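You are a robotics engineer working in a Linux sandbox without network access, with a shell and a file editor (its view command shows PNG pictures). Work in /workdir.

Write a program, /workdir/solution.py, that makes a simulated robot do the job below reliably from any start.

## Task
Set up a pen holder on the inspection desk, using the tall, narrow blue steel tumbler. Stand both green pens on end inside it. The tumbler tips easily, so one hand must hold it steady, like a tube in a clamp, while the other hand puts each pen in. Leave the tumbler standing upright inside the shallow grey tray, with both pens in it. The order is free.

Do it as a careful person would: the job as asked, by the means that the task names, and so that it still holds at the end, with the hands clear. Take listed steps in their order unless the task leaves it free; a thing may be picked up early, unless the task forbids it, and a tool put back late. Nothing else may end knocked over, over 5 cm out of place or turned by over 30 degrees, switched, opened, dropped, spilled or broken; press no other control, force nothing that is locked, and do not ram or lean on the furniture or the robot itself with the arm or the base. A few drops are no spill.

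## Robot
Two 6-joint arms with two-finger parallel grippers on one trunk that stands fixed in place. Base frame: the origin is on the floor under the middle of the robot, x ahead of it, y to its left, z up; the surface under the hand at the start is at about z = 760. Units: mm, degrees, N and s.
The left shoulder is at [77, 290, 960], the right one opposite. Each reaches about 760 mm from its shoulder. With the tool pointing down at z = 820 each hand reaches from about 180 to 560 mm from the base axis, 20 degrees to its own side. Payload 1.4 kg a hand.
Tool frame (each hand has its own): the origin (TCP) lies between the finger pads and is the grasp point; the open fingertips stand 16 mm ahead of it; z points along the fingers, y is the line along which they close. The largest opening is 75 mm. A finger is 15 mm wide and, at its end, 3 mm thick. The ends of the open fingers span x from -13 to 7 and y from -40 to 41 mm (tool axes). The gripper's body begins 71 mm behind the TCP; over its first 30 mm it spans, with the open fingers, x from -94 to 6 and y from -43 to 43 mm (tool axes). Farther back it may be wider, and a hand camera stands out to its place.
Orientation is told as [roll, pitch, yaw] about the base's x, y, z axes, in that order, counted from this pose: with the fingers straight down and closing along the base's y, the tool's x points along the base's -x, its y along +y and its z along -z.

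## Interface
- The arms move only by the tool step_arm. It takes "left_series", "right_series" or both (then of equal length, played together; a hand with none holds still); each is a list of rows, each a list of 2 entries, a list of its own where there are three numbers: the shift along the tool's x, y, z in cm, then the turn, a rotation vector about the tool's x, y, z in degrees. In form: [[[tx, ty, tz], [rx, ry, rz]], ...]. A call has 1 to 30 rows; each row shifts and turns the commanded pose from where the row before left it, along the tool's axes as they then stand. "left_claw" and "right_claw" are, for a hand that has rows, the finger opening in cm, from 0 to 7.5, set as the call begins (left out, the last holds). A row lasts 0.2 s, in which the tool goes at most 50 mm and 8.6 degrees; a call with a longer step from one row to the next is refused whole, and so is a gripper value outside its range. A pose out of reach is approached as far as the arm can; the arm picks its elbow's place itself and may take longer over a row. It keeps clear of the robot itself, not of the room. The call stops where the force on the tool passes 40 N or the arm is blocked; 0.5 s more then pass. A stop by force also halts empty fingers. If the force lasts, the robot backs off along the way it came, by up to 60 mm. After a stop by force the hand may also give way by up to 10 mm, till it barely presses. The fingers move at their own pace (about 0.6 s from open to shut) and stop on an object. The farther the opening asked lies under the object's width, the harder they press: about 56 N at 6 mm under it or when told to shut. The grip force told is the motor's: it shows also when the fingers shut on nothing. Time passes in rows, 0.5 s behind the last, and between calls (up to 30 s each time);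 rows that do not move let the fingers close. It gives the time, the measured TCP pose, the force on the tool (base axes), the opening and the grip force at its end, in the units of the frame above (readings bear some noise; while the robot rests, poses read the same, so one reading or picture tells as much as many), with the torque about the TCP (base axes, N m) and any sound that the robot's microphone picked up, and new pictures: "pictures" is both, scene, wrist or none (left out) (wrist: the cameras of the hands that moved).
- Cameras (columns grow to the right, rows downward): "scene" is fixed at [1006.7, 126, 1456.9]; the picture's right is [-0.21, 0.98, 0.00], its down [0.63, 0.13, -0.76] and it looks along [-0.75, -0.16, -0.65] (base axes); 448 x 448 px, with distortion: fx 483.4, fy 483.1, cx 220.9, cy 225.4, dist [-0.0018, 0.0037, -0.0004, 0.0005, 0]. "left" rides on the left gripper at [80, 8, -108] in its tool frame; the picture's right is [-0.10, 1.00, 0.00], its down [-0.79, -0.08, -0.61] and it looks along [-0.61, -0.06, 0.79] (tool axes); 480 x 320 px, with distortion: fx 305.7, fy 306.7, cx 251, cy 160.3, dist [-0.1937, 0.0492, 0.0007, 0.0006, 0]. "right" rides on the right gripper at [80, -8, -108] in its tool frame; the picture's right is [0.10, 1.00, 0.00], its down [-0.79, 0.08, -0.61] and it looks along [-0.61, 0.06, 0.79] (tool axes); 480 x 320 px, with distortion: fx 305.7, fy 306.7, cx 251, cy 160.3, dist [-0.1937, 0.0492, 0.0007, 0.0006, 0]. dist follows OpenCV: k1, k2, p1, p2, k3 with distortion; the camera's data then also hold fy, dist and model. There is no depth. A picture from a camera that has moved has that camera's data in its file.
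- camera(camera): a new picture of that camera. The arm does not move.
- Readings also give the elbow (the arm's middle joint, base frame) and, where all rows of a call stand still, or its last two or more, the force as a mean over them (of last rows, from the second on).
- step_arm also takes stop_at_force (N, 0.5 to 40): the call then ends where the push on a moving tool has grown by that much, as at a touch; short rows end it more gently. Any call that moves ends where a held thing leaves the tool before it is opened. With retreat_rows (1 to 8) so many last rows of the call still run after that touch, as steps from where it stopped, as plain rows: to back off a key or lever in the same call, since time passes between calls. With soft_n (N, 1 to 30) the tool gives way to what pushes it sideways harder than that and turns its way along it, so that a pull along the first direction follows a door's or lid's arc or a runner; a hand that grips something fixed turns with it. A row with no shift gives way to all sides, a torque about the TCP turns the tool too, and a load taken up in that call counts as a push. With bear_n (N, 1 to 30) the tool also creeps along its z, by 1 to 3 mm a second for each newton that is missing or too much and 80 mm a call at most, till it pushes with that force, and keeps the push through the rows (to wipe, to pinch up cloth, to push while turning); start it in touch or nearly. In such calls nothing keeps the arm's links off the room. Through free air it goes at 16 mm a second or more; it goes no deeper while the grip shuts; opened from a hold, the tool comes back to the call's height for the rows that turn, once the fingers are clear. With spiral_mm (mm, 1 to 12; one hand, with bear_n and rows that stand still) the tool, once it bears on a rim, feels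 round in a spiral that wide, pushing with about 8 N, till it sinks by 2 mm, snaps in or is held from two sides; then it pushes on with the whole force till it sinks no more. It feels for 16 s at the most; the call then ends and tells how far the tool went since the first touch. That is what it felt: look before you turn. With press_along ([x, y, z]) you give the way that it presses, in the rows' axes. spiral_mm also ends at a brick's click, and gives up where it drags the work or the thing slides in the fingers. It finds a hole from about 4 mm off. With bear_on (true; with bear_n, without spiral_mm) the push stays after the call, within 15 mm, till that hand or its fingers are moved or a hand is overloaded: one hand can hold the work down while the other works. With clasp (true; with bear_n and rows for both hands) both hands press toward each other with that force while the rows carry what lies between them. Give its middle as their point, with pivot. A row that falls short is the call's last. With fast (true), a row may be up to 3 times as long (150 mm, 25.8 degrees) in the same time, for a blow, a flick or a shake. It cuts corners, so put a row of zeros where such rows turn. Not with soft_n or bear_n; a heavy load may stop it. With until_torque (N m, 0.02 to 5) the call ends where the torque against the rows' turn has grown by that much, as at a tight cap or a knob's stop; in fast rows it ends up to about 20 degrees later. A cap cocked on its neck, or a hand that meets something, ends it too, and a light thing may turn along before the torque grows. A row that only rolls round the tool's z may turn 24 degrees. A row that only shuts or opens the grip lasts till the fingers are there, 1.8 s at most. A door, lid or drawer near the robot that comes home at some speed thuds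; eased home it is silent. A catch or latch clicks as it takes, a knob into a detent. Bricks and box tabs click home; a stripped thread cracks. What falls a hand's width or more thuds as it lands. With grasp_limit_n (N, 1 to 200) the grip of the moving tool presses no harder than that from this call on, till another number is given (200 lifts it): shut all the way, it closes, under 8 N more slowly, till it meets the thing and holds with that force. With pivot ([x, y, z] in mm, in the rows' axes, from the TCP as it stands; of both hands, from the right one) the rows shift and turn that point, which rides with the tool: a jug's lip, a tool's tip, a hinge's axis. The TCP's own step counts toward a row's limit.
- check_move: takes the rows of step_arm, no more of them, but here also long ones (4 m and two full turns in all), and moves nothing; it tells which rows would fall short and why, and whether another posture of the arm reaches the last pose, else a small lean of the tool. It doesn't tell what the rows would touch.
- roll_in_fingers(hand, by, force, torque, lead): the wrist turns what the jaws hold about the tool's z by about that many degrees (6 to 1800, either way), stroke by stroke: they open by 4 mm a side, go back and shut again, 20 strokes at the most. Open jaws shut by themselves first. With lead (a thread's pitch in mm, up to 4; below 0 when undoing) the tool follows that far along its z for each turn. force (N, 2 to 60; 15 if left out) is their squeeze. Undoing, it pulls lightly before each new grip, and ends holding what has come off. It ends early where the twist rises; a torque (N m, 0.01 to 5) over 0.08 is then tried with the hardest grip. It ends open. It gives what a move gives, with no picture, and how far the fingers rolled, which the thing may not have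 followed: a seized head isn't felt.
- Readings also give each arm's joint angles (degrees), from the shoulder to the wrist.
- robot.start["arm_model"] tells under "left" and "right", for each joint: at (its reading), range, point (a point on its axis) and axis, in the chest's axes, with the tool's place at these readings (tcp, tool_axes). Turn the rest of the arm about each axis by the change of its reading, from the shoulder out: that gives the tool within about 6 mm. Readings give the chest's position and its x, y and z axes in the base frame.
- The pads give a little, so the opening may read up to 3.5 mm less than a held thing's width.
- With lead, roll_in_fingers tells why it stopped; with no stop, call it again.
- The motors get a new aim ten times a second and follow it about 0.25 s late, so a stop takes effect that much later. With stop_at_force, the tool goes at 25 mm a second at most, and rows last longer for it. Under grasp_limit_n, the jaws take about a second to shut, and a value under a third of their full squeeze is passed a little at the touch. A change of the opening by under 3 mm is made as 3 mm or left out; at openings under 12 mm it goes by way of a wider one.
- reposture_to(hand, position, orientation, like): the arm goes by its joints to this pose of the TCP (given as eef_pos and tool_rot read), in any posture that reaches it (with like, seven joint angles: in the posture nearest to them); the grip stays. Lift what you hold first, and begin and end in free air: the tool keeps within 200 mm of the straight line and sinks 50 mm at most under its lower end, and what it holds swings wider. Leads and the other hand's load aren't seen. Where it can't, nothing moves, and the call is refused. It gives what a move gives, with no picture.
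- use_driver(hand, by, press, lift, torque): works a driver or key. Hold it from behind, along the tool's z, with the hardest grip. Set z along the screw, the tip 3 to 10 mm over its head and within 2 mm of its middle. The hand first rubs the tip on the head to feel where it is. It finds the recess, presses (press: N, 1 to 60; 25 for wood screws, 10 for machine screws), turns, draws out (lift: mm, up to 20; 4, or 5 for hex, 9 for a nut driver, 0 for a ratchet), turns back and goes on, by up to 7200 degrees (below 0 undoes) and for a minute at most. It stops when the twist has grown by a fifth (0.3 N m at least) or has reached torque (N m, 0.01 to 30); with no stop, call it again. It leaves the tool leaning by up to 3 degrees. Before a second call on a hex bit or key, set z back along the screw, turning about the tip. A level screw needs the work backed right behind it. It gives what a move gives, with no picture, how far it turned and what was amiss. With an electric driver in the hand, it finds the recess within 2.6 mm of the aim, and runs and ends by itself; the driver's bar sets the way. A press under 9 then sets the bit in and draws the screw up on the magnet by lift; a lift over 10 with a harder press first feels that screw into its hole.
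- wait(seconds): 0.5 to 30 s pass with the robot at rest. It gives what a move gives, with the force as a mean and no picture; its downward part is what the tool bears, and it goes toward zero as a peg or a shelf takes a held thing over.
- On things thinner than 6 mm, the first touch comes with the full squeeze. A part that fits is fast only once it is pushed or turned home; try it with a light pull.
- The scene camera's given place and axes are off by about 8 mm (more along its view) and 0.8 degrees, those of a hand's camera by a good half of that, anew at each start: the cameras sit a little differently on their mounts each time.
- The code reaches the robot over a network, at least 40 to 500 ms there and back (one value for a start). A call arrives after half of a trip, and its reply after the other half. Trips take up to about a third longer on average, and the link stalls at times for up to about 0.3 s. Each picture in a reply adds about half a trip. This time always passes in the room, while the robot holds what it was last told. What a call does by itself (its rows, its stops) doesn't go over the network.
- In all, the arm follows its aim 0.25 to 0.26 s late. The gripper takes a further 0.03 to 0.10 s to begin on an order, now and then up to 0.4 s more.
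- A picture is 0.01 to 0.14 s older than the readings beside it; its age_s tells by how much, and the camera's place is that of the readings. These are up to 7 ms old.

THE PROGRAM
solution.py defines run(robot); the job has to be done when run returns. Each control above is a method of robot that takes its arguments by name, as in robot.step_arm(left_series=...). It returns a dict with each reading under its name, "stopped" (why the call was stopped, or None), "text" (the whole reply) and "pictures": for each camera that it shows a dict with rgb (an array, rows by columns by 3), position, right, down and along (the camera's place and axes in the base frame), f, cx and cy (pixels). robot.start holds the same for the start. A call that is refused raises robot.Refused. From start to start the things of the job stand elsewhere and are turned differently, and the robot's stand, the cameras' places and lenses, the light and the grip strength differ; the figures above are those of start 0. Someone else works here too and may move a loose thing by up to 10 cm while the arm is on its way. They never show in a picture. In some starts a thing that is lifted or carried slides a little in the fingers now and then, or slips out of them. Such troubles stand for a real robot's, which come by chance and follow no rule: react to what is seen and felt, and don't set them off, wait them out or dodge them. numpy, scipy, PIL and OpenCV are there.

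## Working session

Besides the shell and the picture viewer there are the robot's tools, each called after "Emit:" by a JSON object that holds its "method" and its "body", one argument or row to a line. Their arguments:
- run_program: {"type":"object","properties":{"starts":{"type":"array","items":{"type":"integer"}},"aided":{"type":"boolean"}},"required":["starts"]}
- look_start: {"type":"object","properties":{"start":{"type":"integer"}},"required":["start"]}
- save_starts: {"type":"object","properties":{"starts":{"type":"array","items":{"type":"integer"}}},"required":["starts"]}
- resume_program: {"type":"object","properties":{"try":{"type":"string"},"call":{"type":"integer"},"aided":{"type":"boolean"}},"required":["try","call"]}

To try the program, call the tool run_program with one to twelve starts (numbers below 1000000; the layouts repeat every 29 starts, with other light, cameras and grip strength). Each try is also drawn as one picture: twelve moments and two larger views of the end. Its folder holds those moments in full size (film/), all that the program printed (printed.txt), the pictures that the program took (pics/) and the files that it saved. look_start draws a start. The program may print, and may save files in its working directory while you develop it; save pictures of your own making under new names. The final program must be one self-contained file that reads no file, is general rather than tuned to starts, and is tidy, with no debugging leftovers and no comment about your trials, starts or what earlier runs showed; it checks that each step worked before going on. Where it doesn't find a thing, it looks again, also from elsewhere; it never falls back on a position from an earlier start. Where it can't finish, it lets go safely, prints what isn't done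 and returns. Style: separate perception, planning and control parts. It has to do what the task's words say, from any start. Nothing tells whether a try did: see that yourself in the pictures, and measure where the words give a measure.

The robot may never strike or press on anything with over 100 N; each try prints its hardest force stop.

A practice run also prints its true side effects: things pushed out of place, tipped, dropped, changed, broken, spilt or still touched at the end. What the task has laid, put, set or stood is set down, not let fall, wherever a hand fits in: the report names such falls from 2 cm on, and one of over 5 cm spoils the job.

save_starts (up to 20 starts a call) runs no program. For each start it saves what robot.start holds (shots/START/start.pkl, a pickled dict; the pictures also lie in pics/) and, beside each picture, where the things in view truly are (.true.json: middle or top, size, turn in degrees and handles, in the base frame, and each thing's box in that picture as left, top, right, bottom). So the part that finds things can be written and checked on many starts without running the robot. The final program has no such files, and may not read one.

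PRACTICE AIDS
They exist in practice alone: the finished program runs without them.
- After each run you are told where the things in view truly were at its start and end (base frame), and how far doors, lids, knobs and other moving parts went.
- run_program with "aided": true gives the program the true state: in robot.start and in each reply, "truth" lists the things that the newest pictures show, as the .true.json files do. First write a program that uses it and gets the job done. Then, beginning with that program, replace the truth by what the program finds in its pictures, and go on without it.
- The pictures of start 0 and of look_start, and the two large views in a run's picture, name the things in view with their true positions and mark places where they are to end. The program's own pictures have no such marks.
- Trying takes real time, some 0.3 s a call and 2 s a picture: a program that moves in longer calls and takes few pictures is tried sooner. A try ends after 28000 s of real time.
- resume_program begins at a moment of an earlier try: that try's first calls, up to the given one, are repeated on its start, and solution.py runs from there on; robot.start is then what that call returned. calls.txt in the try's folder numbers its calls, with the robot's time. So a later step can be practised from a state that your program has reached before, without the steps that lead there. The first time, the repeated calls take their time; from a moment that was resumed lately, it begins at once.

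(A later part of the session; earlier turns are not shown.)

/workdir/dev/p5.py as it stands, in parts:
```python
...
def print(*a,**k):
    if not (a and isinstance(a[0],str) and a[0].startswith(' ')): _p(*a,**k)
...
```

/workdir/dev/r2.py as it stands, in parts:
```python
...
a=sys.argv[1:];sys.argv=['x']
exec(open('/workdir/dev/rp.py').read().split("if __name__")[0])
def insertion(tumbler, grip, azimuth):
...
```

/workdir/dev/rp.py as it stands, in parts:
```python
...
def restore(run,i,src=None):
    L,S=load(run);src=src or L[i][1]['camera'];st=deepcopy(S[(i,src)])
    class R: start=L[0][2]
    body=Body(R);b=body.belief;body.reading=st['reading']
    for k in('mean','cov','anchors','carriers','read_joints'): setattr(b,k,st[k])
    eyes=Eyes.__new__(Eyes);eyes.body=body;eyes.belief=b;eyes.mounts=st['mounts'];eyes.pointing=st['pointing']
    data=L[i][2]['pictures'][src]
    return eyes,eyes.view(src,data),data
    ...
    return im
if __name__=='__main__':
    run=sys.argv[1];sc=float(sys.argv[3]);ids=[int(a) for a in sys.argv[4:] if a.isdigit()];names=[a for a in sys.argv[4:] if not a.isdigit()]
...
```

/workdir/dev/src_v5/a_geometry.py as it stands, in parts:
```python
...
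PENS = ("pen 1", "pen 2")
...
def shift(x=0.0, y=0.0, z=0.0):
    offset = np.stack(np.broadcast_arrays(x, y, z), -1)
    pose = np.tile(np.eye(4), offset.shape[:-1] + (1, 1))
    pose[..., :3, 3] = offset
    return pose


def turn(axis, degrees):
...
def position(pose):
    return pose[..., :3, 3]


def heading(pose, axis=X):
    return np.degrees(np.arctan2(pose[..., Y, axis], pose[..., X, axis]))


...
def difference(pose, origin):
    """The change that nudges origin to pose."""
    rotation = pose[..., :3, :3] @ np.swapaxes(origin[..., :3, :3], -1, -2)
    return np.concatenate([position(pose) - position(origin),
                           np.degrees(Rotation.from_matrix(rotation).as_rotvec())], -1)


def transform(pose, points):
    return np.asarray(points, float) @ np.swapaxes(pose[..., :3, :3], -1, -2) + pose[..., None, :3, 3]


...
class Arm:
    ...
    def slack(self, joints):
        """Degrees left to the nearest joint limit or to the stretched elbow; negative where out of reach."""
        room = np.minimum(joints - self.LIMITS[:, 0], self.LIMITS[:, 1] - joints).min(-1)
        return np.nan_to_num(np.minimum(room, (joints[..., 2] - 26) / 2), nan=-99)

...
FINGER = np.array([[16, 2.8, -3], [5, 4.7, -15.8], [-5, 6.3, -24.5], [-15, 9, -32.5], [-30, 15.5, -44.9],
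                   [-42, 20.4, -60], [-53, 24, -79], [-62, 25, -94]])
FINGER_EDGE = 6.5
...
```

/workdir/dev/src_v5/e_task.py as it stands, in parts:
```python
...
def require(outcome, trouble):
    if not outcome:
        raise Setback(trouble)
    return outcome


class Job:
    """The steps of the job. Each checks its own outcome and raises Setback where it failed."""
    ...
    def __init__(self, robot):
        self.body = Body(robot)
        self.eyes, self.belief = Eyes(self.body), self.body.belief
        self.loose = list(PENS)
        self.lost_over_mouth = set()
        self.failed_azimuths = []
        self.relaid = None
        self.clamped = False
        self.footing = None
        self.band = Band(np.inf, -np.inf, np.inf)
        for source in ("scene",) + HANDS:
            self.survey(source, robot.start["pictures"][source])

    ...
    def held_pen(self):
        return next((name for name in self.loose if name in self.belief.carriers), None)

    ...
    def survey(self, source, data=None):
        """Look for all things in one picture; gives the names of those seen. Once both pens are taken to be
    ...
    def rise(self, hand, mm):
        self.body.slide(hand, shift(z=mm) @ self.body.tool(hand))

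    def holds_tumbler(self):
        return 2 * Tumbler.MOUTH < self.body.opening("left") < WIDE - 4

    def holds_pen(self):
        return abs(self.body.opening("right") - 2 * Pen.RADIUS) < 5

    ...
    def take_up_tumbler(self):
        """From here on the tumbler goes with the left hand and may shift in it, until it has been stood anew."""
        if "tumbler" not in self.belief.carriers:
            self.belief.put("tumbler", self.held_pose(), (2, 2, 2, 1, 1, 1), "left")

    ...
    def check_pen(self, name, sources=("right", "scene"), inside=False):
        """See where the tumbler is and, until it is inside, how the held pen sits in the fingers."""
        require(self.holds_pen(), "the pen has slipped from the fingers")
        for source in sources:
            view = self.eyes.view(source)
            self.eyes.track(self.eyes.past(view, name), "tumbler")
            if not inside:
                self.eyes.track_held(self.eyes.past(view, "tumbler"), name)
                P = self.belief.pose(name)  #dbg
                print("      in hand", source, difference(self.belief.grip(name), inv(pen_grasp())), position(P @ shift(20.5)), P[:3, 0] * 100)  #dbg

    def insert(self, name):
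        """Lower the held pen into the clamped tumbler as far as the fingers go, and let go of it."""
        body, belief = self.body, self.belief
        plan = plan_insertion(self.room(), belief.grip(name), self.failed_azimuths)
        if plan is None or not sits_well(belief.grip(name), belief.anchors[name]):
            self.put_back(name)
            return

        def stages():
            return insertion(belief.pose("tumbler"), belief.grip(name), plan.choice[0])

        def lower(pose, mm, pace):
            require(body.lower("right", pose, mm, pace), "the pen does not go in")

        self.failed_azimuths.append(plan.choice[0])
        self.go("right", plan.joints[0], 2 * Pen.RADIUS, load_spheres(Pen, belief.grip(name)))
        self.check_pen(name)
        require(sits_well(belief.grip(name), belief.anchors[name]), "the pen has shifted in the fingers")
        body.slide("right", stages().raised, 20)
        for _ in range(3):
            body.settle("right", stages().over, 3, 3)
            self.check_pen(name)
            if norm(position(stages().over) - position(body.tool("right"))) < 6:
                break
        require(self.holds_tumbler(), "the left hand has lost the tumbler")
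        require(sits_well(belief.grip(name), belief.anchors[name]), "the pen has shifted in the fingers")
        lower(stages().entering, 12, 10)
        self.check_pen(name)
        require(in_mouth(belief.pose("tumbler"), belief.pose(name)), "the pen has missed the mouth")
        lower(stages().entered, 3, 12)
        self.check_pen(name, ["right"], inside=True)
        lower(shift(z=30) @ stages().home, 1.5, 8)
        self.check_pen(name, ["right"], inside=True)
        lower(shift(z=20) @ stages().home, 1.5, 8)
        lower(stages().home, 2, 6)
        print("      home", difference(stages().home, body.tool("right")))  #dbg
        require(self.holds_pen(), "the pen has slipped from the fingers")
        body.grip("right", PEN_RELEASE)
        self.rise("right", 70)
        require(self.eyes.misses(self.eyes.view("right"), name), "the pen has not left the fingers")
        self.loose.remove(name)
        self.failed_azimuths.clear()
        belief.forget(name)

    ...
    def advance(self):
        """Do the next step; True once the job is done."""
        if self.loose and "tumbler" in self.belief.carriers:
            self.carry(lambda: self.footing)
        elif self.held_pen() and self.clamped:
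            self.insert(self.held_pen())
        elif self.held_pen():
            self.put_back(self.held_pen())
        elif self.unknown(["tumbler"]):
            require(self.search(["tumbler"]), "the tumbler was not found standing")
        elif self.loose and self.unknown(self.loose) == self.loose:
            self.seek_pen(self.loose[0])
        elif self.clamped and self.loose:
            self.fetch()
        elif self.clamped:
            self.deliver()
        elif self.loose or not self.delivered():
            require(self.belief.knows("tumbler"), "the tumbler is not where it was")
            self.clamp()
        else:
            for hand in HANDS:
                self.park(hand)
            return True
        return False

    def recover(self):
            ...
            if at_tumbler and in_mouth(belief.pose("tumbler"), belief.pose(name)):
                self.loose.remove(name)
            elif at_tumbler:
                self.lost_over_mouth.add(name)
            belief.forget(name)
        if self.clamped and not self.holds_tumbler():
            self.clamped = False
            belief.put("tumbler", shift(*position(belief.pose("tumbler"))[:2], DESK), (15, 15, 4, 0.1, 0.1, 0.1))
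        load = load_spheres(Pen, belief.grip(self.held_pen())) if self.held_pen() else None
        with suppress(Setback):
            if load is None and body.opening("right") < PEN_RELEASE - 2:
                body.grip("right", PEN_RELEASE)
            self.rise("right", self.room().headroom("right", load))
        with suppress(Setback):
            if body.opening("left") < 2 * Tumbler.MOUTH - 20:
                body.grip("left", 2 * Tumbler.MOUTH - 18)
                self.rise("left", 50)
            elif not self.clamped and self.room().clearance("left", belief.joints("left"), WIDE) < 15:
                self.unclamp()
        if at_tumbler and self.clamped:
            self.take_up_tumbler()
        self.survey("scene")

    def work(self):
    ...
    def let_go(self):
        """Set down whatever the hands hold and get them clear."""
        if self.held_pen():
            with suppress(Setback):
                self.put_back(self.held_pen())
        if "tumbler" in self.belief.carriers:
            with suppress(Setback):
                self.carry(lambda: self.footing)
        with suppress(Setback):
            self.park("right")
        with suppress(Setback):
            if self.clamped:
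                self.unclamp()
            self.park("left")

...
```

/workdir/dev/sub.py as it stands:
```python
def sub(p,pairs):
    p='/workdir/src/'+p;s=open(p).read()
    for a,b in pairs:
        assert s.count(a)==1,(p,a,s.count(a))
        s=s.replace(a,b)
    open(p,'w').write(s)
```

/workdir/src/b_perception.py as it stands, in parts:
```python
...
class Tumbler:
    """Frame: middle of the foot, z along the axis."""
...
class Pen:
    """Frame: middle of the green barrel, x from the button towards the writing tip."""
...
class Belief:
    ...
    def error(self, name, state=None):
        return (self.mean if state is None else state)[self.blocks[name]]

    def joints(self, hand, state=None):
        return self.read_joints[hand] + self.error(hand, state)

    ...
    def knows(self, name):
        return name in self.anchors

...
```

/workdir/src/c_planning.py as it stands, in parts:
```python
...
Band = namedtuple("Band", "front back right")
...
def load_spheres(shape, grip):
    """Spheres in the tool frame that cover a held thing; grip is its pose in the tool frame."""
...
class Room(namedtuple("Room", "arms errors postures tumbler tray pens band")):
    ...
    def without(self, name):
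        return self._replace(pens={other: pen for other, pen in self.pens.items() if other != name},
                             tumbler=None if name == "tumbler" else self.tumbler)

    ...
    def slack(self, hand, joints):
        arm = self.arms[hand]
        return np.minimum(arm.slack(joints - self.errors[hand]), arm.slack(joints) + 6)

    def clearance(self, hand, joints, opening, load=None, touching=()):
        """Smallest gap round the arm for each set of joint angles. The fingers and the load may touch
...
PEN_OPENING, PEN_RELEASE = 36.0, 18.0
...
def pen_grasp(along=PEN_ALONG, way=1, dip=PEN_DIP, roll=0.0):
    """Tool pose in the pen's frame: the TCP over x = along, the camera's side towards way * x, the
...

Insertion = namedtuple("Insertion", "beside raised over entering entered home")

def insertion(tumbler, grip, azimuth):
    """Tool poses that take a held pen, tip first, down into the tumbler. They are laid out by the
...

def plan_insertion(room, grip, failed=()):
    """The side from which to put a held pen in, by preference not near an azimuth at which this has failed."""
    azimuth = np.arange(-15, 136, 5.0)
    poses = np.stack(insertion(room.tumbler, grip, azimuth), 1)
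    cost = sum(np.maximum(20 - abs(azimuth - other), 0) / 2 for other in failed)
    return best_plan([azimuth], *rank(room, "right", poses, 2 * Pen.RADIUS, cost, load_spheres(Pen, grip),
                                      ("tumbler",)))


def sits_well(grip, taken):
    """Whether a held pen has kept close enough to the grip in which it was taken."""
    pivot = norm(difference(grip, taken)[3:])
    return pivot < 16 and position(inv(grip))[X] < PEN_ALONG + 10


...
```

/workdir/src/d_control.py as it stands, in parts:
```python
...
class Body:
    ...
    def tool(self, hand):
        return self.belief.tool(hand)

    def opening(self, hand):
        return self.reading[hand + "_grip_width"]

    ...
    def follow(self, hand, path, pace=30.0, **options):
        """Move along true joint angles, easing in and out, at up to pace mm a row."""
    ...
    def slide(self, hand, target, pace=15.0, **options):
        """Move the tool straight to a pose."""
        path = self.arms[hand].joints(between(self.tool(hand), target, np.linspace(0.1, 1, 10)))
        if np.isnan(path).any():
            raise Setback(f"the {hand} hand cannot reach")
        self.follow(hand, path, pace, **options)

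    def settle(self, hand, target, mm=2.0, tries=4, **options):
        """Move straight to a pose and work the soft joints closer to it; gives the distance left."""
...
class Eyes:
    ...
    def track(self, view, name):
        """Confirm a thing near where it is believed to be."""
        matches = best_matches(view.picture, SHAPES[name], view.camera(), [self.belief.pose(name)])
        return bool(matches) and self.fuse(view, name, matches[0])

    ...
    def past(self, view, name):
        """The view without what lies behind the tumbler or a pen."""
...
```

```bash
cd /workdir; export OMP_NUM_THREADS=1 OPENBLAS_NUM_THREADS=1; cat > dev/r3.py <<'E'
import sys
a=sys.argv[1:];sys.argv=['x']
exec(open('/workdir/dev/rp.py').read().split("if __name__")[0])
for x in a:
    r,i=x.split(':');run=r.replace('_','_start');i=int(i)
    eyes,v,data=restore(run,i);b=eyes.belief
    job=Job.__new__(Job);job.body=eyes.body;job.belief=b;job.loose=[n for n in PENS if b.knows(n)];job.band=Band(np.inf,-np.inf,np.inf)
    room=job.room();n=job.held_pen();arm=room.arms['right'];grip=b.anchors[n]
    print(x,position(room.tumbler),'left az',heading(b.tool('left'),Z),'err',b.error('right'),plan_insertion(room,grip).choice)
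    for az in range(0,101,10):
        poses=np.stack(insertion(room.tumbler,grip,az));q=arm.joints(poses)
        print(' az',az,'slack',room.slack('right',q).round(),'gap',room.clearance('right',q,10,load_spheres(Pen,grip),('tumbler',)).round(),'notumbler',room.without('tumbler').clearance('right',q,10).round(),q[-1].round())
E
python3 dev/r3.py 017_2:82 017_27:54
```

```text
017_2:82 [534.6  37.9 760. ] left az -90.06247815284198 err [-1.7  1.1 -1.5  2.7 -1.5 -0.9] [np.float64(75.0)]
 az 0 slack [33. 27. 19. 25. 18. 15.] gap [ 28.  17.  22.  23.  13. -13.] notumbler [ 28.  66.  67.  43.  13. -13.] [ 41.  48.  55.  41. 118.  32.]
 az 10 slack [39. 33. 24. 29. 22. 19.] gap [36. 28. 23. 24. 16. -9.] notumbler [36. 97. 84. 45. 16. -9.] [ 40.  44.  62.  33. 111.  22.]
 az 20 slack [43. 37. 27. 32. 25. 21.] gap [44. 39. 23. 24. 17. -4.] notumbler [ 46. 102.  86.  46.  17.  -4.] [ 38.  42.  67.  28. 103.  13.]
 az 30 slack [44. 39. 28. 33. 26. 22.] gap [42. 50. 23. 25. 17. -2.] notumbler [ 57. 109.  88.  48.  17.  -2.] [37. 40. 69. 26. 95.  5.]
 az 40 slack [45. 39. 28. 33. 26. 22.] gap [43. 61. 23. 26. 17.  6.] notumbler [ 69. 117.  89.  50.  17.   6.] [35. 40. 69. 25. 86. -4.]
 az 50 slack [43. 38. 27. 32. 25. 21.] gap [46. 70. 23. 26. 18.  9.] notumbler [ 80. 125.  90.  51.  18.   9.] [ 33.  41.  67.  27.  78. -12.]
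 az 60 slack [40. 34. 24. 30. 23. 19.] gap [52. 79. 23. 26. 19. 10.] notumbler [ 90. 133.  92.  53.  19.  10.] [ 32.  44.  63.  32.  70. -21.]
 az 70 slack [34. 28. 20. 25. 19. 16.] gap [58. 85. 23. 27. 20. 12.] notumbler [ 97. 141.  93.  55.  20.  12.] [ 30.  47.  56.  39.  63. -30.]
 az 80 slack [26. 18. 11. 19. 12. 10.] gap [65. 91. 23. 27. 21. 13.] notumbler [103. 149.  94.  57.  21.  13.] [ 29.  53.  44.  50.  57. -41.]
 az 90 slack [ 13. -99. -99.   6. -99. -99.] gap [ 70. 101. 103.  27. 155. 166.] notumbler [106. 115. 126.  56. 159. 166.] [ 28.  nan  nan  nan  51. -53.]
 az 100 slack [-99. -99. -99. -99. -99. -99.] gap [134. 100.  99.  99. 155. 162.] notumbler [134. 115. 123. 123. 156. 162.] [ 27.  nan  nan  nan  48. -66.]
017_27:54 [463.3  81.5 759.7] left az -84.75043893793409 err [-0.3 -4.9  6.1 -6.2 -1.8 -1.3] [np.float64(80.0)]
 az 0 slack [27. 19. 14. 21. 16. 14.] gap [ 30.  18.  25.  23.  10. -14.] notumbler [ 30.  50.  57.  42.  10. -14.] [ 51.  44.  60.  43. 123.  41.]
 az 10 slack [34. 28. 21. 26. 21. 18.] gap [ 36.  27.  25.  24.  12. -12.] notumbler [ 36.  80.  73.  44.  12. -12.] [ 49.  40.  69.  33. 117.  30.]
 az 20 slack [39. 33. 25. 30. 24. 21.] gap [45. 37. 26. 25. 14. -4.] notumbler [ 45. 100.  85.  45.  14.  -4.] [ 48.  37.  75.  27. 109.  20.]
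 az 30 slack [42. 37. 27. 32. 26. 23.] gap [46. 47. 26. 26. 17. -3.] notumbler [ 55. 106.  86.  47.  20.  -3.] [ 46.  35.  78.  23. 101.  11.]
 az 40 slack [44. 38. 28. 33. 27. 24.] gap [46. 57. 26. 27. 18.  4.] notumbler [ 66. 113.  88.  49.  21.   4.] [44. 34. 80. 21. 93.  3.]
 az 50 slack [44. 38. 28. 33. 27. 24.] gap [48. 67. 26. 28. 19.  9.] notumbler [ 76. 121.  89.  51.  21.   9.] [42. 34. 79. 22. 85. -5.]
 az 60 slack [42. 36. 27. 32. 26. 23.] gap [52. 76. 26. 28. 19. 10.] notumbler [ 86. 128.  91.  52.  20.  10.] [ 41.  35.  77.  24.  76. -14.]
 az 70 slack [38. 32. 24. 29. 23. 21.] gap [57. 82. 26. 29. 20. 12.] notumbler [ 94. 136.  92.  54.  21.  12.] [ 39.  38.  73.  29.  69. -23.]
 az 80 slack [32. 26. 19. 25. 20. 17.] gap [63. 88. 26. 30. 21. 14.] notumbler [100. 144.  93.  56.  21.  14.] [ 37.  41.  67.  36.  61. -33.]
 az 90 slack [24. 15. 12. 19. 14. 13.] gap [70. 93. 26. 30. 22. 16.] notumbler [106. 151.  94.  57.  22.  16.] [ 36.  46.  57.  46.  55. -44.]
 az 100 slack [ 11. -99. -99.   8.   4.   5.] gap [ 70. 100.  98.  30.  22.  16.] notumbler [106. 121. 133.  57.  22.  16.] [ 35.  54.  41.  61.  50. -56.]
```

```bash
cd /workdir; export OMP_NUM_THREADS=1 OPENBLAS_NUM_THREADS=1; cat > /tmp/e.py <<'E'
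exec(open('/workdir/dev/sub.py').read())
sub('a_geometry.py',[('(joints[..., 2] - 26) / 2','(joints[..., 2] - 30) / 2')])
s=open('/workdir/src/c_planning.py').read()
a=s.index('Insertion = namedtuple');b=s.index('def plan_insertion')
s=s[:a]+'''Insertion = namedtuple("Insertion", "beside raised over entering entered aligned home")


def insertion(tumbler, grip, azimuth):
    """Tool poses that take a held pen, tip first, down into the tumbler. They are laid out by the fingertips'
    corner: how far it is short of the axis, how high over the rim, and the pen's tilt. The mouth has room for
    a pen that has sagged a little in the fingers, so the hand does not make up for that."""
    corner = transform(inv(grip), [[FINGER_EDGE, 0, FINGER[0, 0]]])[0, X]
    sag = np.clip(-difference(grip, inv(pen_grasp()))[3 + Y], -2, 12)
    length = Pen.TIP - corner
    lead = length * np.sin(np.radians(5 + sag))
    stages = [(100, 25, 0), (100, length + 21, -5), (lead, length + 21, -5), (0.8 * lead, length - 27, -5),
              (0, 25, 5), (-6, 8, 12), (-6, -22, 12)]
    mouth = shift(*position(tumbler @ shift(z=Tumbler.HEIGHT))) @ turn(Z, azimuth)
    return Insertion(*[mouth @ shift(-short, 0, height) @ turn(Y, 90 + tilt - sag) @ turn(X, 180) @ shift(-corner)
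                       @ inv(grip) for short, height, tilt in stages])


'''+s[b:]
open('/workdir/src/c_planning.py','w').write(s)
sub('e_task.py',[
('''        self.failed_azimuths = []
''','''        self.failed_azimuths = []
        self.way_in = []
'''),
('''        """See where the tumbler is and, until it is inside, how the held pen sits in the fingers."""
        require(self.holds_pen(), "the pen has slipped from the fingers")
        for source in sources:
            view = self.eyes.view(source)
            self.eyes.track(self.eyes.past(view, name), "tumbler")
''','''        """See where the tumbler is and, until it is inside, how the held pen sits in the fingers; gives
        whether the tumbler was seen."""
        require(self.holds_pen(), "the pen has slipped from the fingers")
        seen = False
        for source in sources:
            view = self.eyes.view(source)
            seen |= self.eyes.track(self.eyes.past(view, name), "tumbler")
'''),
('''position(P @ shift(20.5)), P[:3, 0] * 100)  #dbg
''','''position(P @ shift(20.5)), P[:3, 0] * 100)  #dbg
        return seen

    def back_out(self):
        """Draw the right hand out of the tumbler by the way it went in."""
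        arm, height = self.body.arms["right"], self.body.tool("right")[Z, 3]
        way = [joints for joints in reversed(self.way_in) if arm.tool(joints)[Z, 3] > height + 5]
        if way:
            self.body.follow("right", way, 18)
        self.way_in = []
'''),
('''        def lower(pose, mm, pace):
''','''        def lower(pose, mm, pace):
            self.way_in.append(belief.joints("right"))
'''),
('''        self.check_pen(name)
        require(sits_well(belief.grip(name), belief.anchors[name]), "the pen has shifted in the fingers")
        body.slide("right", stages().raised, 20)
        for _ in range(3):
            body.settle("right", stages().over, 3, 3)
            self.check_pen(name)
''','''        seen = self.check_pen(name)
        require(sits_well(belief.grip(name), belief.anchors[name]), "the pen has shifted in the fingers")
        body.slide("right", stages().raised, 20)
        for _ in range(3):
            body.settle("right", stages().over, 3, 3)
            seen |= self.check_pen(name)
'''),
('''        require(self.holds_tumbler(), "the left hand has lost the tumbler")
''','''        require(self.holds_tumbler(), "the left hand has lost the tumbler")
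        require(seen, "the tumbler is not seen standing in the left hand")
'''),
('''        lower(shift(z=30) @ stages().home, 1.5, 8)
''','''        lower(stages().aligned, 1.5, 8)
'''),
('''        self.rise("right", 70)
''','''        self.back_out()
'''),
('''        """Do the next step; True once the job is done."""
''','''        """Do the next step; True once the job is done."""
        self.back_out()
'''),
('''        load = load_spheres(Pen, belief.grip(self.held_pen())) if self.held_pen() else None
        with suppress(Setback):
            if load is None and body.opening("right") < PEN_RELEASE - 2:
                body.grip("right", PEN_RELEASE)
''','''        load = load_spheres(Pen, belief.grip(self.held_pen())) if self.held_pen() else None
        with suppress(Setback):
            if load is None and body.opening("right") < PEN_RELEASE - 2:
                body.grip("right", PEN_RELEASE)
            self.back_out()
'''),
('''        if at_tumbler and self.clamped:
            self.take_up_tumbler()
        self.survey("scene")
''','''        if "tumbler" not in self.survey("scene") and at_tumbler and self.clamped:
            self.take_up_tumbler()
            self.survey("scene")
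'''),
('''        """Set down whatever the hands hold and get them clear."""
''','''        """Set down whatever the hands hold and get them clear."""
        with suppress(Setback):
            self.back_out()
'''),
])
E
python3 /tmp/e.py; python3 dev/r3.py 017_2:82 | cut -c1-150; cat > /tmp/t.py <<'E'
exec(open('/workdir/dev/lib.py').read())
T=shift(500,0,760)
for piv in(-8,-2,0,6,12,16):
    grip=inv(pen_grasp())@shift(-35)@turn(Y,piv)@shift(35)
    st=insertion(T,grip,0)
    print('piv',piv,difference(grip,inv(pen_grasp()))[4].round(1),'dips',[round(float(np.degrees(np.arcsin(-p[2,2])))) for p in st])
    print('    tips',[position(inv(T)@p@grip@shift(Pen.TIP))[[0,2]].round().tolist() for p in st])
    print('    corner',[transform(inv(T)@p,[[6.5,0,16]])[0][[0,2]].round().tolist() for p in st])
E
python3 /tmp/t.py
```

```text
017_2:82 [534.6  37.9 760. ] left az -90.06247815284198 err [-1.7  1.1 -1.5  2.7 -1.5 -0.9] [np.float64(65.0)]
 az 0 slack [31. 22. 12. 19. 16.  9. 13.] gap [ 28.  22.  22.  22.  13.   6. -13.] notumbler [ 28.  66.  69.  43.  13.   6. -13.] [ 41.  48.  55.  41.
 az 10 slack [37. 29. 18. 24. 20. 13. 17.] gap [36. 32. 23. 23. 16. 12. -9.] notumbler [36. 97. 84. 44. 16. 12. -9.] [ 40.  44.  62.  33. 111.  22.]
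 az 20 slack [41. 33. 21. 27. 23. 16. 19.] gap [44. 42. 23. 23. 17. 11. -4.] notumbler [ 46. 102.  86.  45.  17.  11.  -4.] [ 38.  42.  67.  28. 103. 
 az 30 slack [42. 35. 23. 28. 24. 17. 20.] gap [42. 54. 23. 24. 17. 10. -2.] notumbler [ 57. 109.  87.  46.  17.  10.  -2.] [37. 40. 69. 26. 95.  5.]
 az 40 slack [43. 35. 23. 28. 24. 17. 20.] gap [43. 64. 23. 24. 17. 10.  6.] notumbler [ 69. 117.  88.  47.  17.  10.   6.] [35. 40. 69. 25. 86. -4.]
 az 50 slack [41. 33. 21. 27. 23. 16. 19.] gap [46. 74. 23. 24. 18. 10.  9.] notumbler [ 80. 125.  89.  49.  18.  10.   9.] [ 33.  41.  67.  27.  78. 
 az 60 slack [38. 30. 18. 24. 21. 14. 17.] gap [52. 82. 23. 25. 19. 11. 10.] notumbler [ 90. 133.  90.  50.  19.  11.  10.] [ 32.  44.  63.  32.  70. 
 az 70 slack [32. 23. 13. 20. 17. 10. 14.] gap [58. 88. 23. 25. 20. 11. 12.] notumbler [ 97. 141.  91.  51.  20.  13.  12.] [ 30.  47.  56.  39.  63. 
 az 80 slack [24. 13.  3. 13. 10.  1.  8.] gap [65. 95. 23. 25. 21. 11. 13.] notumbler [103. 149.  92.  53.  21.  13.  13.] [ 29.  53.  44.  50.  57. 
 az 90 slack [ 11. -99. -99.  -4. -99. -99. -99.] gap [ 70. 113. 114.  25. 155. 166. 166.] notumbler [106. 122. 133.  52. 159. 166. 166.] [ 28.  nan  
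 az 100 slack [-99. -99. -99. -99. -99. -99. -99.] gap [134. 112. 112. 112. 155. 162. 162.] notumbler [134. 122. 130. 131. 156. 162. 162.] [ 27.  nan 
piv -8 8.0 dips [27, 22, 22, 22, 32, 39, 39]
    tips [[-104.0, 93.0], [-94.0, 201.0], [0.0, 201.0], [1.0, 153.0], [-14.0, 93.0], [-21.0, 79.0], [-21.0, 49.0]]
    corner [[-98.0, 205.0], [-98.0, 314.0], [-4.0, 314.0], [-3.0, 266.0], [2.0, 205.0], [8.0, 188.0], [8.0, 158.0]]
piv -2 2.0 dips [33, 28, 28, 28, 38, 45, 45]
    tips [[-104.0, 93.0], [-94.0, 201.0], [0.0, 201.0], [1.0, 153.0], [-14.0, 94.0], [-21.0, 79.0], [-21.0, 49.0]]
    corner [[-100.0, 205.0], [-100.0, 313.0], [-6.0, 313.0], [-4.0, 265.0], [0.0, 205.0], [6.0, 188.0], [6.0, 158.0]]
piv 0 0.0 dips [33, 28, 28, 28, 38, 45, 45]
    tips [[-100.0, 93.0], [-90.0, 201.0], [-0.0, 201.0], [2.0, 153.0], [-10.0, 93.0], [-17.0, 78.0], [-17.0, 48.0]]
    corner [[-100.0, 205.0], [-100.0, 313.0], [-10.0, 313.0], [-8.0, 265.0], [-0.0, 205.0], [6.0, 188.0], [6.0, 158.0]]
piv 6 -6.0 dips [33, 28, 28, 28, 38, 45, 45]
    tips [[-88.0, 93.0], [-79.0, 203.0], [0.0, 203.0], [4.0, 155.0], [2.0, 93.0], [-6.0, 76.0], [-6.0, 46.0]]
    corner [[-102.0, 205.0], [-102.0, 313.0], [-23.0, 313.0], [-19.0, 265.0], [-2.0, 205.0], [4.0, 188.0], [4.0, 158.0]]
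piv 12 -12.0 dips [33, 28, 28, 28, 38, 45, 45]
    tips [[-77.0, 95.0], [-67.0, 206.0], [0.0, 206.0], [7.0, 158.0], [14.0, 93.0], [6.0, 75.0], [6.0, 45.0]]
    corner [[-103.0, 204.0], [-103.0, 313.0], [-36.0, 313.0], [-29.0, 265.0], [-3.0, 205.0], [3.0, 188.0], [3.0, 158.0]]
piv 16 -16.0 dips [37, 32, 32, 32, 42, 49, 49]
    tips [[-77.0, 95.0], [-67.0, 206.0], [0.0, 206.0], [7.0, 158.0], [14.0, 93.0], [6.0, 75.0], [6.0, 45.0]]
    corner [[-104.0, 204.0], [-104.0, 313.0], [-37.0, 313.0], [-30.0, 265.0], [-4.0, 205.0], [2.0, 188.0], [2.0, 158.0]]
```

```bash
cd /workdir; export OMP_NUM_THREADS=1 OPENBLAS_NUM_THREADS=1; sed -i 's/\[3 + Y\], -2, 12)/[3 + Y], 0, 12)/' src/c_planning.py; python3 build.py dev; cat dev/g5.py; (timeout 560 python3 dev/g5.py "range(0,15)" > /tmp/g_a.txt 2>&1 &  timeout 560 python3 dev/g5.py "range(15,29)" > /tmp/g_b.txt 2>&1; wait); cat /tmp/g_a.txt /tmp/g_b.txt | cut -c1-200
```

```text
2004 lines
# planning simulation, optionally with one thing displaced
exec(open('/workdir/dev/lib.py').read())
arms={h:Arm(h,[0,0,960]) for h in HANDS};PARK=PARKED
def layout(s):
    tr=truth(s);f=lambda t,z:shift(*t['centre'][:2],z)@turn(Z,t['yaw'])
    T=[f(t,DESK) for t in tr if t['name']=='steel tumbler'][0];tray=[f(t,DESK) for t in tr if t['name']=='sample tray'][0]
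    pens={PENS[i]:f(t,765)@shift(-20.5) for i,t in enumerate([t for t in tr if t['name']=='pen'])}
    cx=[t['centre'][0] for t in tr if 'route card' in t['name']]
    return T,tray,pens,(cx[0] if cx else None)
def mkroom(T,tray,pens,band):
    return Room(arms,{h:np.zeros(6) for h in HANDS},{'left':Posture(np.array([30.7,15.1,89.7,75.1,89.6,30.7]),75),'right':Posture(PARK,36)},T,tray,pens,widened(band,T,tray,pens.values()))
def disturbed(s,k):
    T,tray,pens,cx=layout(s);band=widened(Band(np.inf,-np.inf,np.inf),T,tray,pens.values())
    if k==0: return T,tray,pens,band,''
    cx=cx or band.back+70;rng=np.random.default_rng(1000*s+k)
    for _ in range(200):
        n=['pen 1','pen 2','tumbler'][rng.integers(3)];a=rng.uniform(0,6.28);d=rng.uniform(60,100);D=shift(d*np.cos(a),d*np.sin(a))
        R=mkroom(T,tray,pens,band).without(n)
        if n=='tumbler':
            T2=D@T
            if cx-310+40<T2[0,3]<cx-45 and R.desk_gap(position(T2)[None])[0]>45: return T2,tray,pens,band,f'T{position(T2)[:2]}'
        else:
            P=D@pens[n]@shift(20)@turn(Z,rng.uniform(-30,30))@shift(-20);c=position(P@shift(20))
            if cx-310+25<c[0]<cx-35 and R.desk_gap(transform(P,Pen.AXIS)).min()>15: return T,tray,{**pens,n:P},band,f'P{c[:2]}{heading(P):.0f}'
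def sim(T,tray,pens,band,tag):
    t0=time.time();o=[tag];R=mkroom(T,tray,pens,band)
    pl=plan_clamp(R)
    if pl is None: return o+['NO CLAMP']
    az=pl.choice[0];o.append(f'clamp {az:.0f} {pl.score:.0f}')
    R=R.holding('left',pl.joints[-1],CLAMPED);S=standing(position(T),az);relaid=None
    for step in range(12):
        if not R.pens: break
        kind,name,p=plan_fetch(R,S,relaid)
        if kind is None: return o+['NO PEN']
        if kind=='move':
            o.append(f'move {position(p)[:2]} {heading(p):.0f}');S=p;R=R._replace(tumbler=p).holding('left',arms['left'].joints(p@side_grasp()),CLAMPED)
        elif kind!="pick":
            d=difference(p.choice[1],R.pens[name]);o.append(("way " if kind!="relay" else "")+f"relay {p.score:.0f}");R=R._replace(pens={**R.pens,name:p.choice[1]});relaid=name
        else:
            R=R.without(name);ins=plan_insertion(R,inv(p.choice[0]));o.append(f'pick {p.score:.0f} '+('NO INSERT' if ins is None else f'ins {ins.choice[0]:.0f} {ins.score:.0f}'))
    else: return o+['NO END']
    d=plan_delivery(R,S);o.append('NO DELIVERY' if d is None else f'deliver {d.choice[0]:.0f} {d.choice[1]:.0f} {d.score:.0f}')
    return o+[f'{time.time()-t0:.0f}s']
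def one(sk):
    s,k=sk;*a,tag=disturbed(s,k);return sim(*a,f'{s}.{k} {tag}')
if __name__=='__main__':
    exec(os.environ.get('SET',''))
    ks=eval(sys.argv[1]);from multiprocessing import Pool
    res=Pool(2).map(one,[(s,k) for s in range(29) for k in ks],1)
    for o in res:
        if len(sys.argv)>2 or any('NO' in x for x in o): print(' | '.join(o))
    txt=' '.join(' '.join(o) for o in res);import re
    print(len(res),'cases; fails',txt.count('NO '),'moves',txt.count('move'),'relays',txt.count('relay'),*[f"{k} {np.percentile([float(x) for x in re.findall(k+pat,txt)],[50,10,0])}" for k,pat in(('clamp',r' \S+ (\S+)'),('ins',r' \S+ (\S+)'),('deliver',r' \S+ \S+ (\S+)'),('relay',r' (\S+)'))])
```

```bash
cd /workdir; export OMP_NUM_THREADS=1 OPENBLAS_NUM_THREADS=1; pkill -f g5.py; time timeout 560 python3 dev/g5.py "[0]" v | cut -c1-170
```

```text
0.0  | clamp -85 -10 | relay -26 | pick -6 ins 80 -10 | relay -29 | pick -7 ins 80 -10 | deliver 0 -50 -7 | 2s
1.0  | clamp -85 -11 | pick -7 ins 95 -10 | relay -24 | pick -6 ins 95 -10 | deliver 0 -30 -10 | 1s
2.0  | clamp -75 -16 | relay -36 | pick -9 ins 55 -18 | relay -42 | pick -9 ins 55 -18 | deliver 0 15 -8 | 1s
3.0  | clamp -75 -12 | relay -25 | pick -7 ins 60 -15 | relay -43 | pick -7 ins 60 -15 | deliver 0 -15 -7 | 1s
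4.0  | clamp -85 -10 | relay -22 | pick -7 ins 95 -9 | relay -22 | pick -6 ins 95 -9 | deliver 0 -35 -11 | 1s
5.0  | clamp -85 -15 | pick -9 ins 65 -14 | relay -25 | pick -7 ins 65 -14 | deliver 0 -75 -8 | 1s
6.0  | clamp -65 -13 | relay -22 | pick -6 ins 90 -11 | relay -28 | pick -7 ins 90 -11 | deliver 0 -75 -8 | 1s
7.0  | clamp -85 -14 | relay -24 | pick -6 ins 75 -11 | relay -25 | pick -6 ins 75 -11 | deliver 0 -70 -7 | 2s
8.0  | clamp -85 -10 | relay -25 | pick -6 ins 75 -11 | relay -24 | pick -6 ins 75 -11 | deliver 0 -35 -7 | 2s
9.0  | clamp -85 -10 | relay -25 | pick -7 ins 80 -10 | relay -30 | pick -6 ins 80 -10 | deliver 0 -35 -9 | 1s
10.0  | clamp -85 -10 | pick -6 ins 75 -10 | relay -22 | pick -6 ins 75 -10 | deliver 0 -50 -8 | 1s
11.0  | clamp -65 -12 | relay -23 | pick -6 ins 95 -12 | relay -27 | pick -6 ins 95 -12 | deliver 0 -35 -9 | 1s
12.0  | clamp -85 -11 | relay -22 | pick -6 ins 95 -10 | relay -31 | pick -7 ins 95 -10 | deliver 0 -30 -7 | 1s
13.0  | clamp -70 -12 | relay -32 | pick -7 ins 65 -15 | relay -41 | pick -8 ins 65 -15 | deliver 0 -45 -7 | 1s
14.0  | clamp -85 -10 | pick -11 ins 75 -9 | relay -25 | pick -6 ins 80 -9 | deliver 0 -55 -11 | 0s
15.0  | clamp -85 -10 | relay -24 | pick -6 ins 75 -10 | relay -43 | pick -7 ins 75 -10 | deliver 0 -20 -7 | 1s
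16.0  | clamp -85 -10 | move [457.8 -20. ] -90 | relay -24 | pick -7 ins 70 -10 | relay -27 | pick -6 ins 70 -10 | deliver 0 30 -9 | 4s
17.0  | clamp -85 -11 | relay -23 | pick -7 ins 75 -11 | relay -28 | pick -6 ins 75 -11 | deliver 0 -60 -7 | 2s
18.0  | clamp -85 -10 | relay -33 | pick -7 ins 75 -11 | relay -51 | pick -8 ins 75 -11 | deliver 0 -40 -8 | 1s
19.0  | clamp -85 -15 | relay -24 | pick -6 ins 75 -11 | relay -35 | pick -6 ins 75 -11 | deliver 0 -50 -7 | 2s
20.0  | clamp -55 -13 | relay -25 | pick -6 ins 80 -14 | move [561. -20.] -90 | relay -38 | pick -8 ins 60 -14 | deliver 0 -75 -7 | 2s
21.0  | clamp -85 -10 | pick -15 ins 70 -11 | relay -33 | pick -7 ins 70 -11 | deliver 0 15 -8 | 0s
22.0  | clamp -80 -10 | relay -29 | pick -7 ins 80 -11 | relay -33 | pick -7 ins 80 -11 | deliver 0 30 -8 | 1s
23.0  | clamp -85 -10 | relay -23 | pick -6 ins 75 -11 | relay -33 | pick -7 ins 75 -11 | deliver 0 -25 -8 | 1s
24.0  | clamp -85 -10 | relay -25 | pick -6 ins 80 -10 | relay -32 | pick -7 ins 80 -10 | deliver 0 -20 -7 | 1s
25.0  | clamp -85 -10 | relay -27 | pick -8 ins 75 -10 | relay -27 | pick -6 ins 75 -10 | deliver 0 -45 -10 | 1s
26.0  | clamp -100 -13 | relay -23 | pick -6 ins 65 -10 | relay -33 | pick -6 ins 65 -10 | deliver 0 -55 -7 | 2s
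27.0  | clamp -85 -15 | relay -21 | pick -6 ins 75 -11 | relay -25 | pick -7 ins 75 -11 | deliver 0 40 -9 | 2s
28.0  | clamp -85 -15 | relay -26 | pick -7 ins 50 -17 | relay -30 | pick -7 ins 50 -17 | deliver 0 -35 -9 | 2s
29 cases; fails 0 moves 2 relays 53 clamp [-11. -15. -16.] ins [-11. -15. -18.] deliver [ -8. -10. -11.] relay [-26.  -37.6 -51. ]
real	0m20.693s
user	0m36.547s
sys	0m2.477s
```

Emit:
{"method": "run_program", "body": {
  "starts": [27,2,28,11,20],
  "aided": true
}}

```text
start 27: the program ran to its end; ended at 374 s after 243 calls; force stops 0; side effects: none; picture: runs/018_start27/film.png
truly, at the start (base frame, mm): steel tumbler middle [464.0, 77.0, 850.0], turned -155.0 degrees; pen middle [389.0, -398.0, 765.0], turned -102.0 degrees; flask top [464.0, 77.0, 768.0], turned -155.0 degrees; pen middle [358.0, -178.0, 765.0], turned -155.0 degrees; sample tray top [412.0, 296.0, 768.0], turned -74.0 degrees; sample tray middle [412.0, 296.0, 780.0], turned -74.0 degrees; head route card middle [610.0, -150.0, 760.0], turned -87.0 degrees; ink pad middle [650.0, 0.0, 768.0], turned -90.0 degrees; QC PASS stamp middle [610.0, 330.0, 799.0], turned -90.0 degrees; qc desk right drawer middle [544.0, -248.0, 604.0], slid to 0.0 (shut 0.0, open 427.0); carbon brush middle [730.0, -260.0, 767.0], turned -93.0 degrees; rocker switch middle [740.0, -180.0, 774.0], turned -102.0 degrees; ball bearing middle [750.0, -130.0, 764.0], turned -111.0 degrees
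truly, at the end (base frame, mm): steel tumbler middle [422.0, 299.0, 858.0], turned -5.0 degrees; flask top [422.0, 299.0, 776.0], turned -5.0 degrees; sample tray top [412.0, 296.0, 768.0], turned -74.0 degrees; sample tray middle [412.0, 296.0, 780.0], turned -74.0 degrees; QC PASS stamp middle [610.0, 330.0, 799.0], turned -90.0 degrees; cord route card middle [610.0, 180.0, 760.0], turned -90.0 degrees
truly, parts that move: qc desk right drawer slides from 0 (shut) to 427 (open) mm: 0 at the start, 0 to 0 on the way, 0 at the end; qc desk left drawer slides from 0 (shut) to 427 (open) mm: 0 at the start, 0 to 0 on the way, 0 at the end
[57] Setback: stopped in row 6 (right hand): the held thing left the tool; the commanded pose is now the measured one.
[185] Setback: the tumbler slid in the fingers and was set down.
[243] Done: both pens stand in the tumbler, and the tumbler stands in the tray.
[243] cpu 25

start 2: the program ran to its end; ended at 328 s after 198 calls; force stops 0; side effects: none; picture: runs/018_start2/film.png
truly, at the start (base frame, mm): steel tumbler middle [563.0, 13.0, 850.0], turned 32.0 degrees; pen middle [558.0, -119.0, 765.0], turned -84.0 degrees; pen middle [434.0, -45.0, 765.0], turned 59.0 degrees; sample tray top [490.0, 198.0, 768.0], turned 92.0 degrees; sample tray middle [490.0, 198.0, 780.0], turned 92.0 degrees
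truly, at the end (base frame, mm): steel tumbler middle [497.0, 195.0, 858.0], turned 56.0 degrees; pen middle [492.0, 207.0, 845.0], turned -17.0 degrees; pen middle [487.0, 193.0, 844.0], turned -31.0 degrees; sample tray middle [490.0, 198.0, 780.0], turned 92.0 degrees; cord route card middle [660.0, 280.0, 760.0], turned -90.0 degrees
truly, parts that move: qc desk right drawer slides from 0 (shut) to 427 (open) mm: 0 at the start, 0 to 0 on the way, 0 at the end; qc desk left drawer slides from 0 (shut) to 427 (open) mm: 0 at the start, 0 to 0 on the way, 0 at the end
[36] Setback: the pen is not where it was.
[198] Done: both pens stand in the tumbler, and the tumbler stands in the tray.
[198] cpu 21

start 28: the program ran to its end; ended at 446 s after 238 calls; force stops 0; side effects: none; picture: runs/018_start28/film.png
truly, at the start (base frame, mm): steel tumbler middle [504.0, 107.0, 850.0], turned -112.0 degrees; pen middle [429.0, -217.0, 765.0], turned -123.0 degrees; pen middle [431.0, -38.0, 765.0], turned -24.0 degrees; sample tray top [460.0, 269.0, 768.0], turned -88.0 degrees; sample tray middle [460.0, 269.0, 780.0], turned -88.0 degrees; cord route card middle [610.0, 280.0, 760.0], turned -90.0 degrees; head route card middle [610.0, -50.0, 760.0], turned -87.0 degrees; ink pad middle [650.0, 100.0, 768.0], turned -90.0 degrees; QC PASS stamp middle [610.0, 430.0, 799.0], turned -90.0 degrees; qc desk right drawer middle [544.0, -147.0, 604.0], slid to 0.0 (shut 0.0, open 427.0)
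truly, at the end (base frame, mm): steel tumbler middle [466.0, 274.0, 858.0], turned -66.0 degrees; sample tray middle [460.0, 269.0, 780.0], turned -88.0 degrees; QC PASS stamp middle [610.0, 430.0, 799.0], turned -90.0 degrees; cord route card middle [610.0, 280.0, 760.0], turned -90.0 degrees; grey rag middle [682.0, -375.0, 773.0], its own corners [[654.0, -283.0, 761.0], [716.0, -365.0, 762.0], [702.0, -488.0, 764.0], [593.0, -383.0, 762.0]], 38% lying open
truly, parts that move: qc desk right drawer slides from 0 (shut) to 427 (open) mm: 0 at the start, 0 to 0 on the way, 0 at the end
[130] Setback: the pen has shifted in the fingers.
[198] Setback: the tumbler slid in the fingers and was set down.
[238] Done: both pens stand in the tumbler, and the tumbler stands in the tray.
[238] cpu 17

start 11: the program ran to its end; ended at 275 s after 177 calls; force stops 0; side effects: none; picture: runs/018_start11/film.png
truly, at the start (base frame, mm): steel tumbler middle [397.0, 134.0, 850.0], turned -51.0 degrees; pen middle [409.0, -342.0, 765.0], turned 7.0 degrees; flask top [397.0, 134.0, 768.0], turned -51.0 degrees; pen middle [367.0, -114.0, 765.0], turned -160.0 degrees; sample tray top [431.0, 323.0, 768.0], turned 100.0 degrees; sample tray middle [431.0, 323.0, 780.0], turned 100.0 degrees; head route card middle [610.0, -100.0, 760.0], turned -87.0 degrees; ink pad middle [650.0, 50.0, 768.0], turned -90.0 degrees; cord route card middle [610.0, 230.0, 760.0], turned -90.0 degrees; qc desk right drawer middle [544.0, -198.0, 604.0], slid to 0.0 (shut 0.0, open 427.0); QC PASS stamp middle [610.0, 380.0, 799.0], turned -90.0 degrees
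truly, at the end (base frame, mm): steel tumbler middle [438.0, 327.0, 858.0], turned -20.0 degrees; flask top [438.0, 327.0, 776.0], turned -20.0 degrees; sample tray top [431.0, 323.0, 768.0], turned 100.0 degrees; sample tray middle [431.0, 323.0, 780.0], turned 100.0 degrees; QC PASS stamp middle [610.0, 380.0, 799.0], turned -90.0 degrees; cord route card middle [610.0, 230.0, 760.0], turned -90.0 degrees; grey rag middle [682.0, -425.0, 773.0], its own corners [[654.0, -333.0, 761.0], [716.0, -415.0, 762.0], [702.0, -538.0, 764.0], [593.0, -433.0, 762.0]], 38% lying open
truly, parts that move: qc desk right drawer slides from 0 (shut) to 427 (open) mm: 0 at the start, 0 to 0 on the way, 0 at the end; qc desk left drawer slides from 0 (shut) to 427 (open) mm: 0 at the start, 0 to 0 on the way, 0 at the end
[20] Setback: the pen has been moved.
[177] Done: both pens stand in the tumbler, and the tumbler stands in the tray.
[177] cpu 16

start 20: the program ran to its end; ended at 448 s after 235 calls; force stops 0; side effects: none; picture: runs/018_start20/film.png
truly, at the start (base frame, mm): steel tumbler middle [462.0, -17.0, 850.0], turned -171.0 degrees; pen middle [409.0, -237.0, 765.0], turned -35.0 degrees; flask top [462.0, -17.0, 768.0], turned -171.0 degrees; pen middle [450.0, -84.0, 765.0], turned -178.0 degrees; sample tray top [481.0, 186.0, 768.0], turned 28.0 degrees; sample tray middle [481.0, 186.0, 780.0], turned 28.0 degrees; head route card middle [660.0, -100.0, 760.0], turned -87.0 degrees; cord route card middle [660.0, 230.0, 760.0], turned -90.0 degrees; ink pad middle [700.0, 50.0, 768.0], turned -90.0 degrees
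truly, at the end (base frame, mm): steel tumbler middle [494.0, 184.0, 858.0], turned -160.0 degrees; pen middle [494.0, 194.0, 844.0], turned -92.0 degrees; sample tray middle [481.0, 186.0, 780.0], turned 28.0 degrees; QC PASS stamp middle [660.0, 380.0, 799.0], turned -90.0 degrees
truly, parts that move: qc desk right drawer slides from 0 (shut) to 427 (open) mm: 0 at the start, 0 to 0 on the way, 0 at the end; qc desk left drawer slides from 0 (shut) to 427 (open) mm: 0 at the start, 0 to 0 on the way, 0 at the end
[98] Setback: the tumbler slid in the fingers and was set down.
[181] Setback: stopped in row 14 (left hand): the held thing left the tool; the commanded pose is now the measured one.
[189] Setback: the tumbler slid in the fingers and was set down.
[235] Done: both pens stand in the tumbler, and the tumbler stands in the tray.
[235] cpu 19
```

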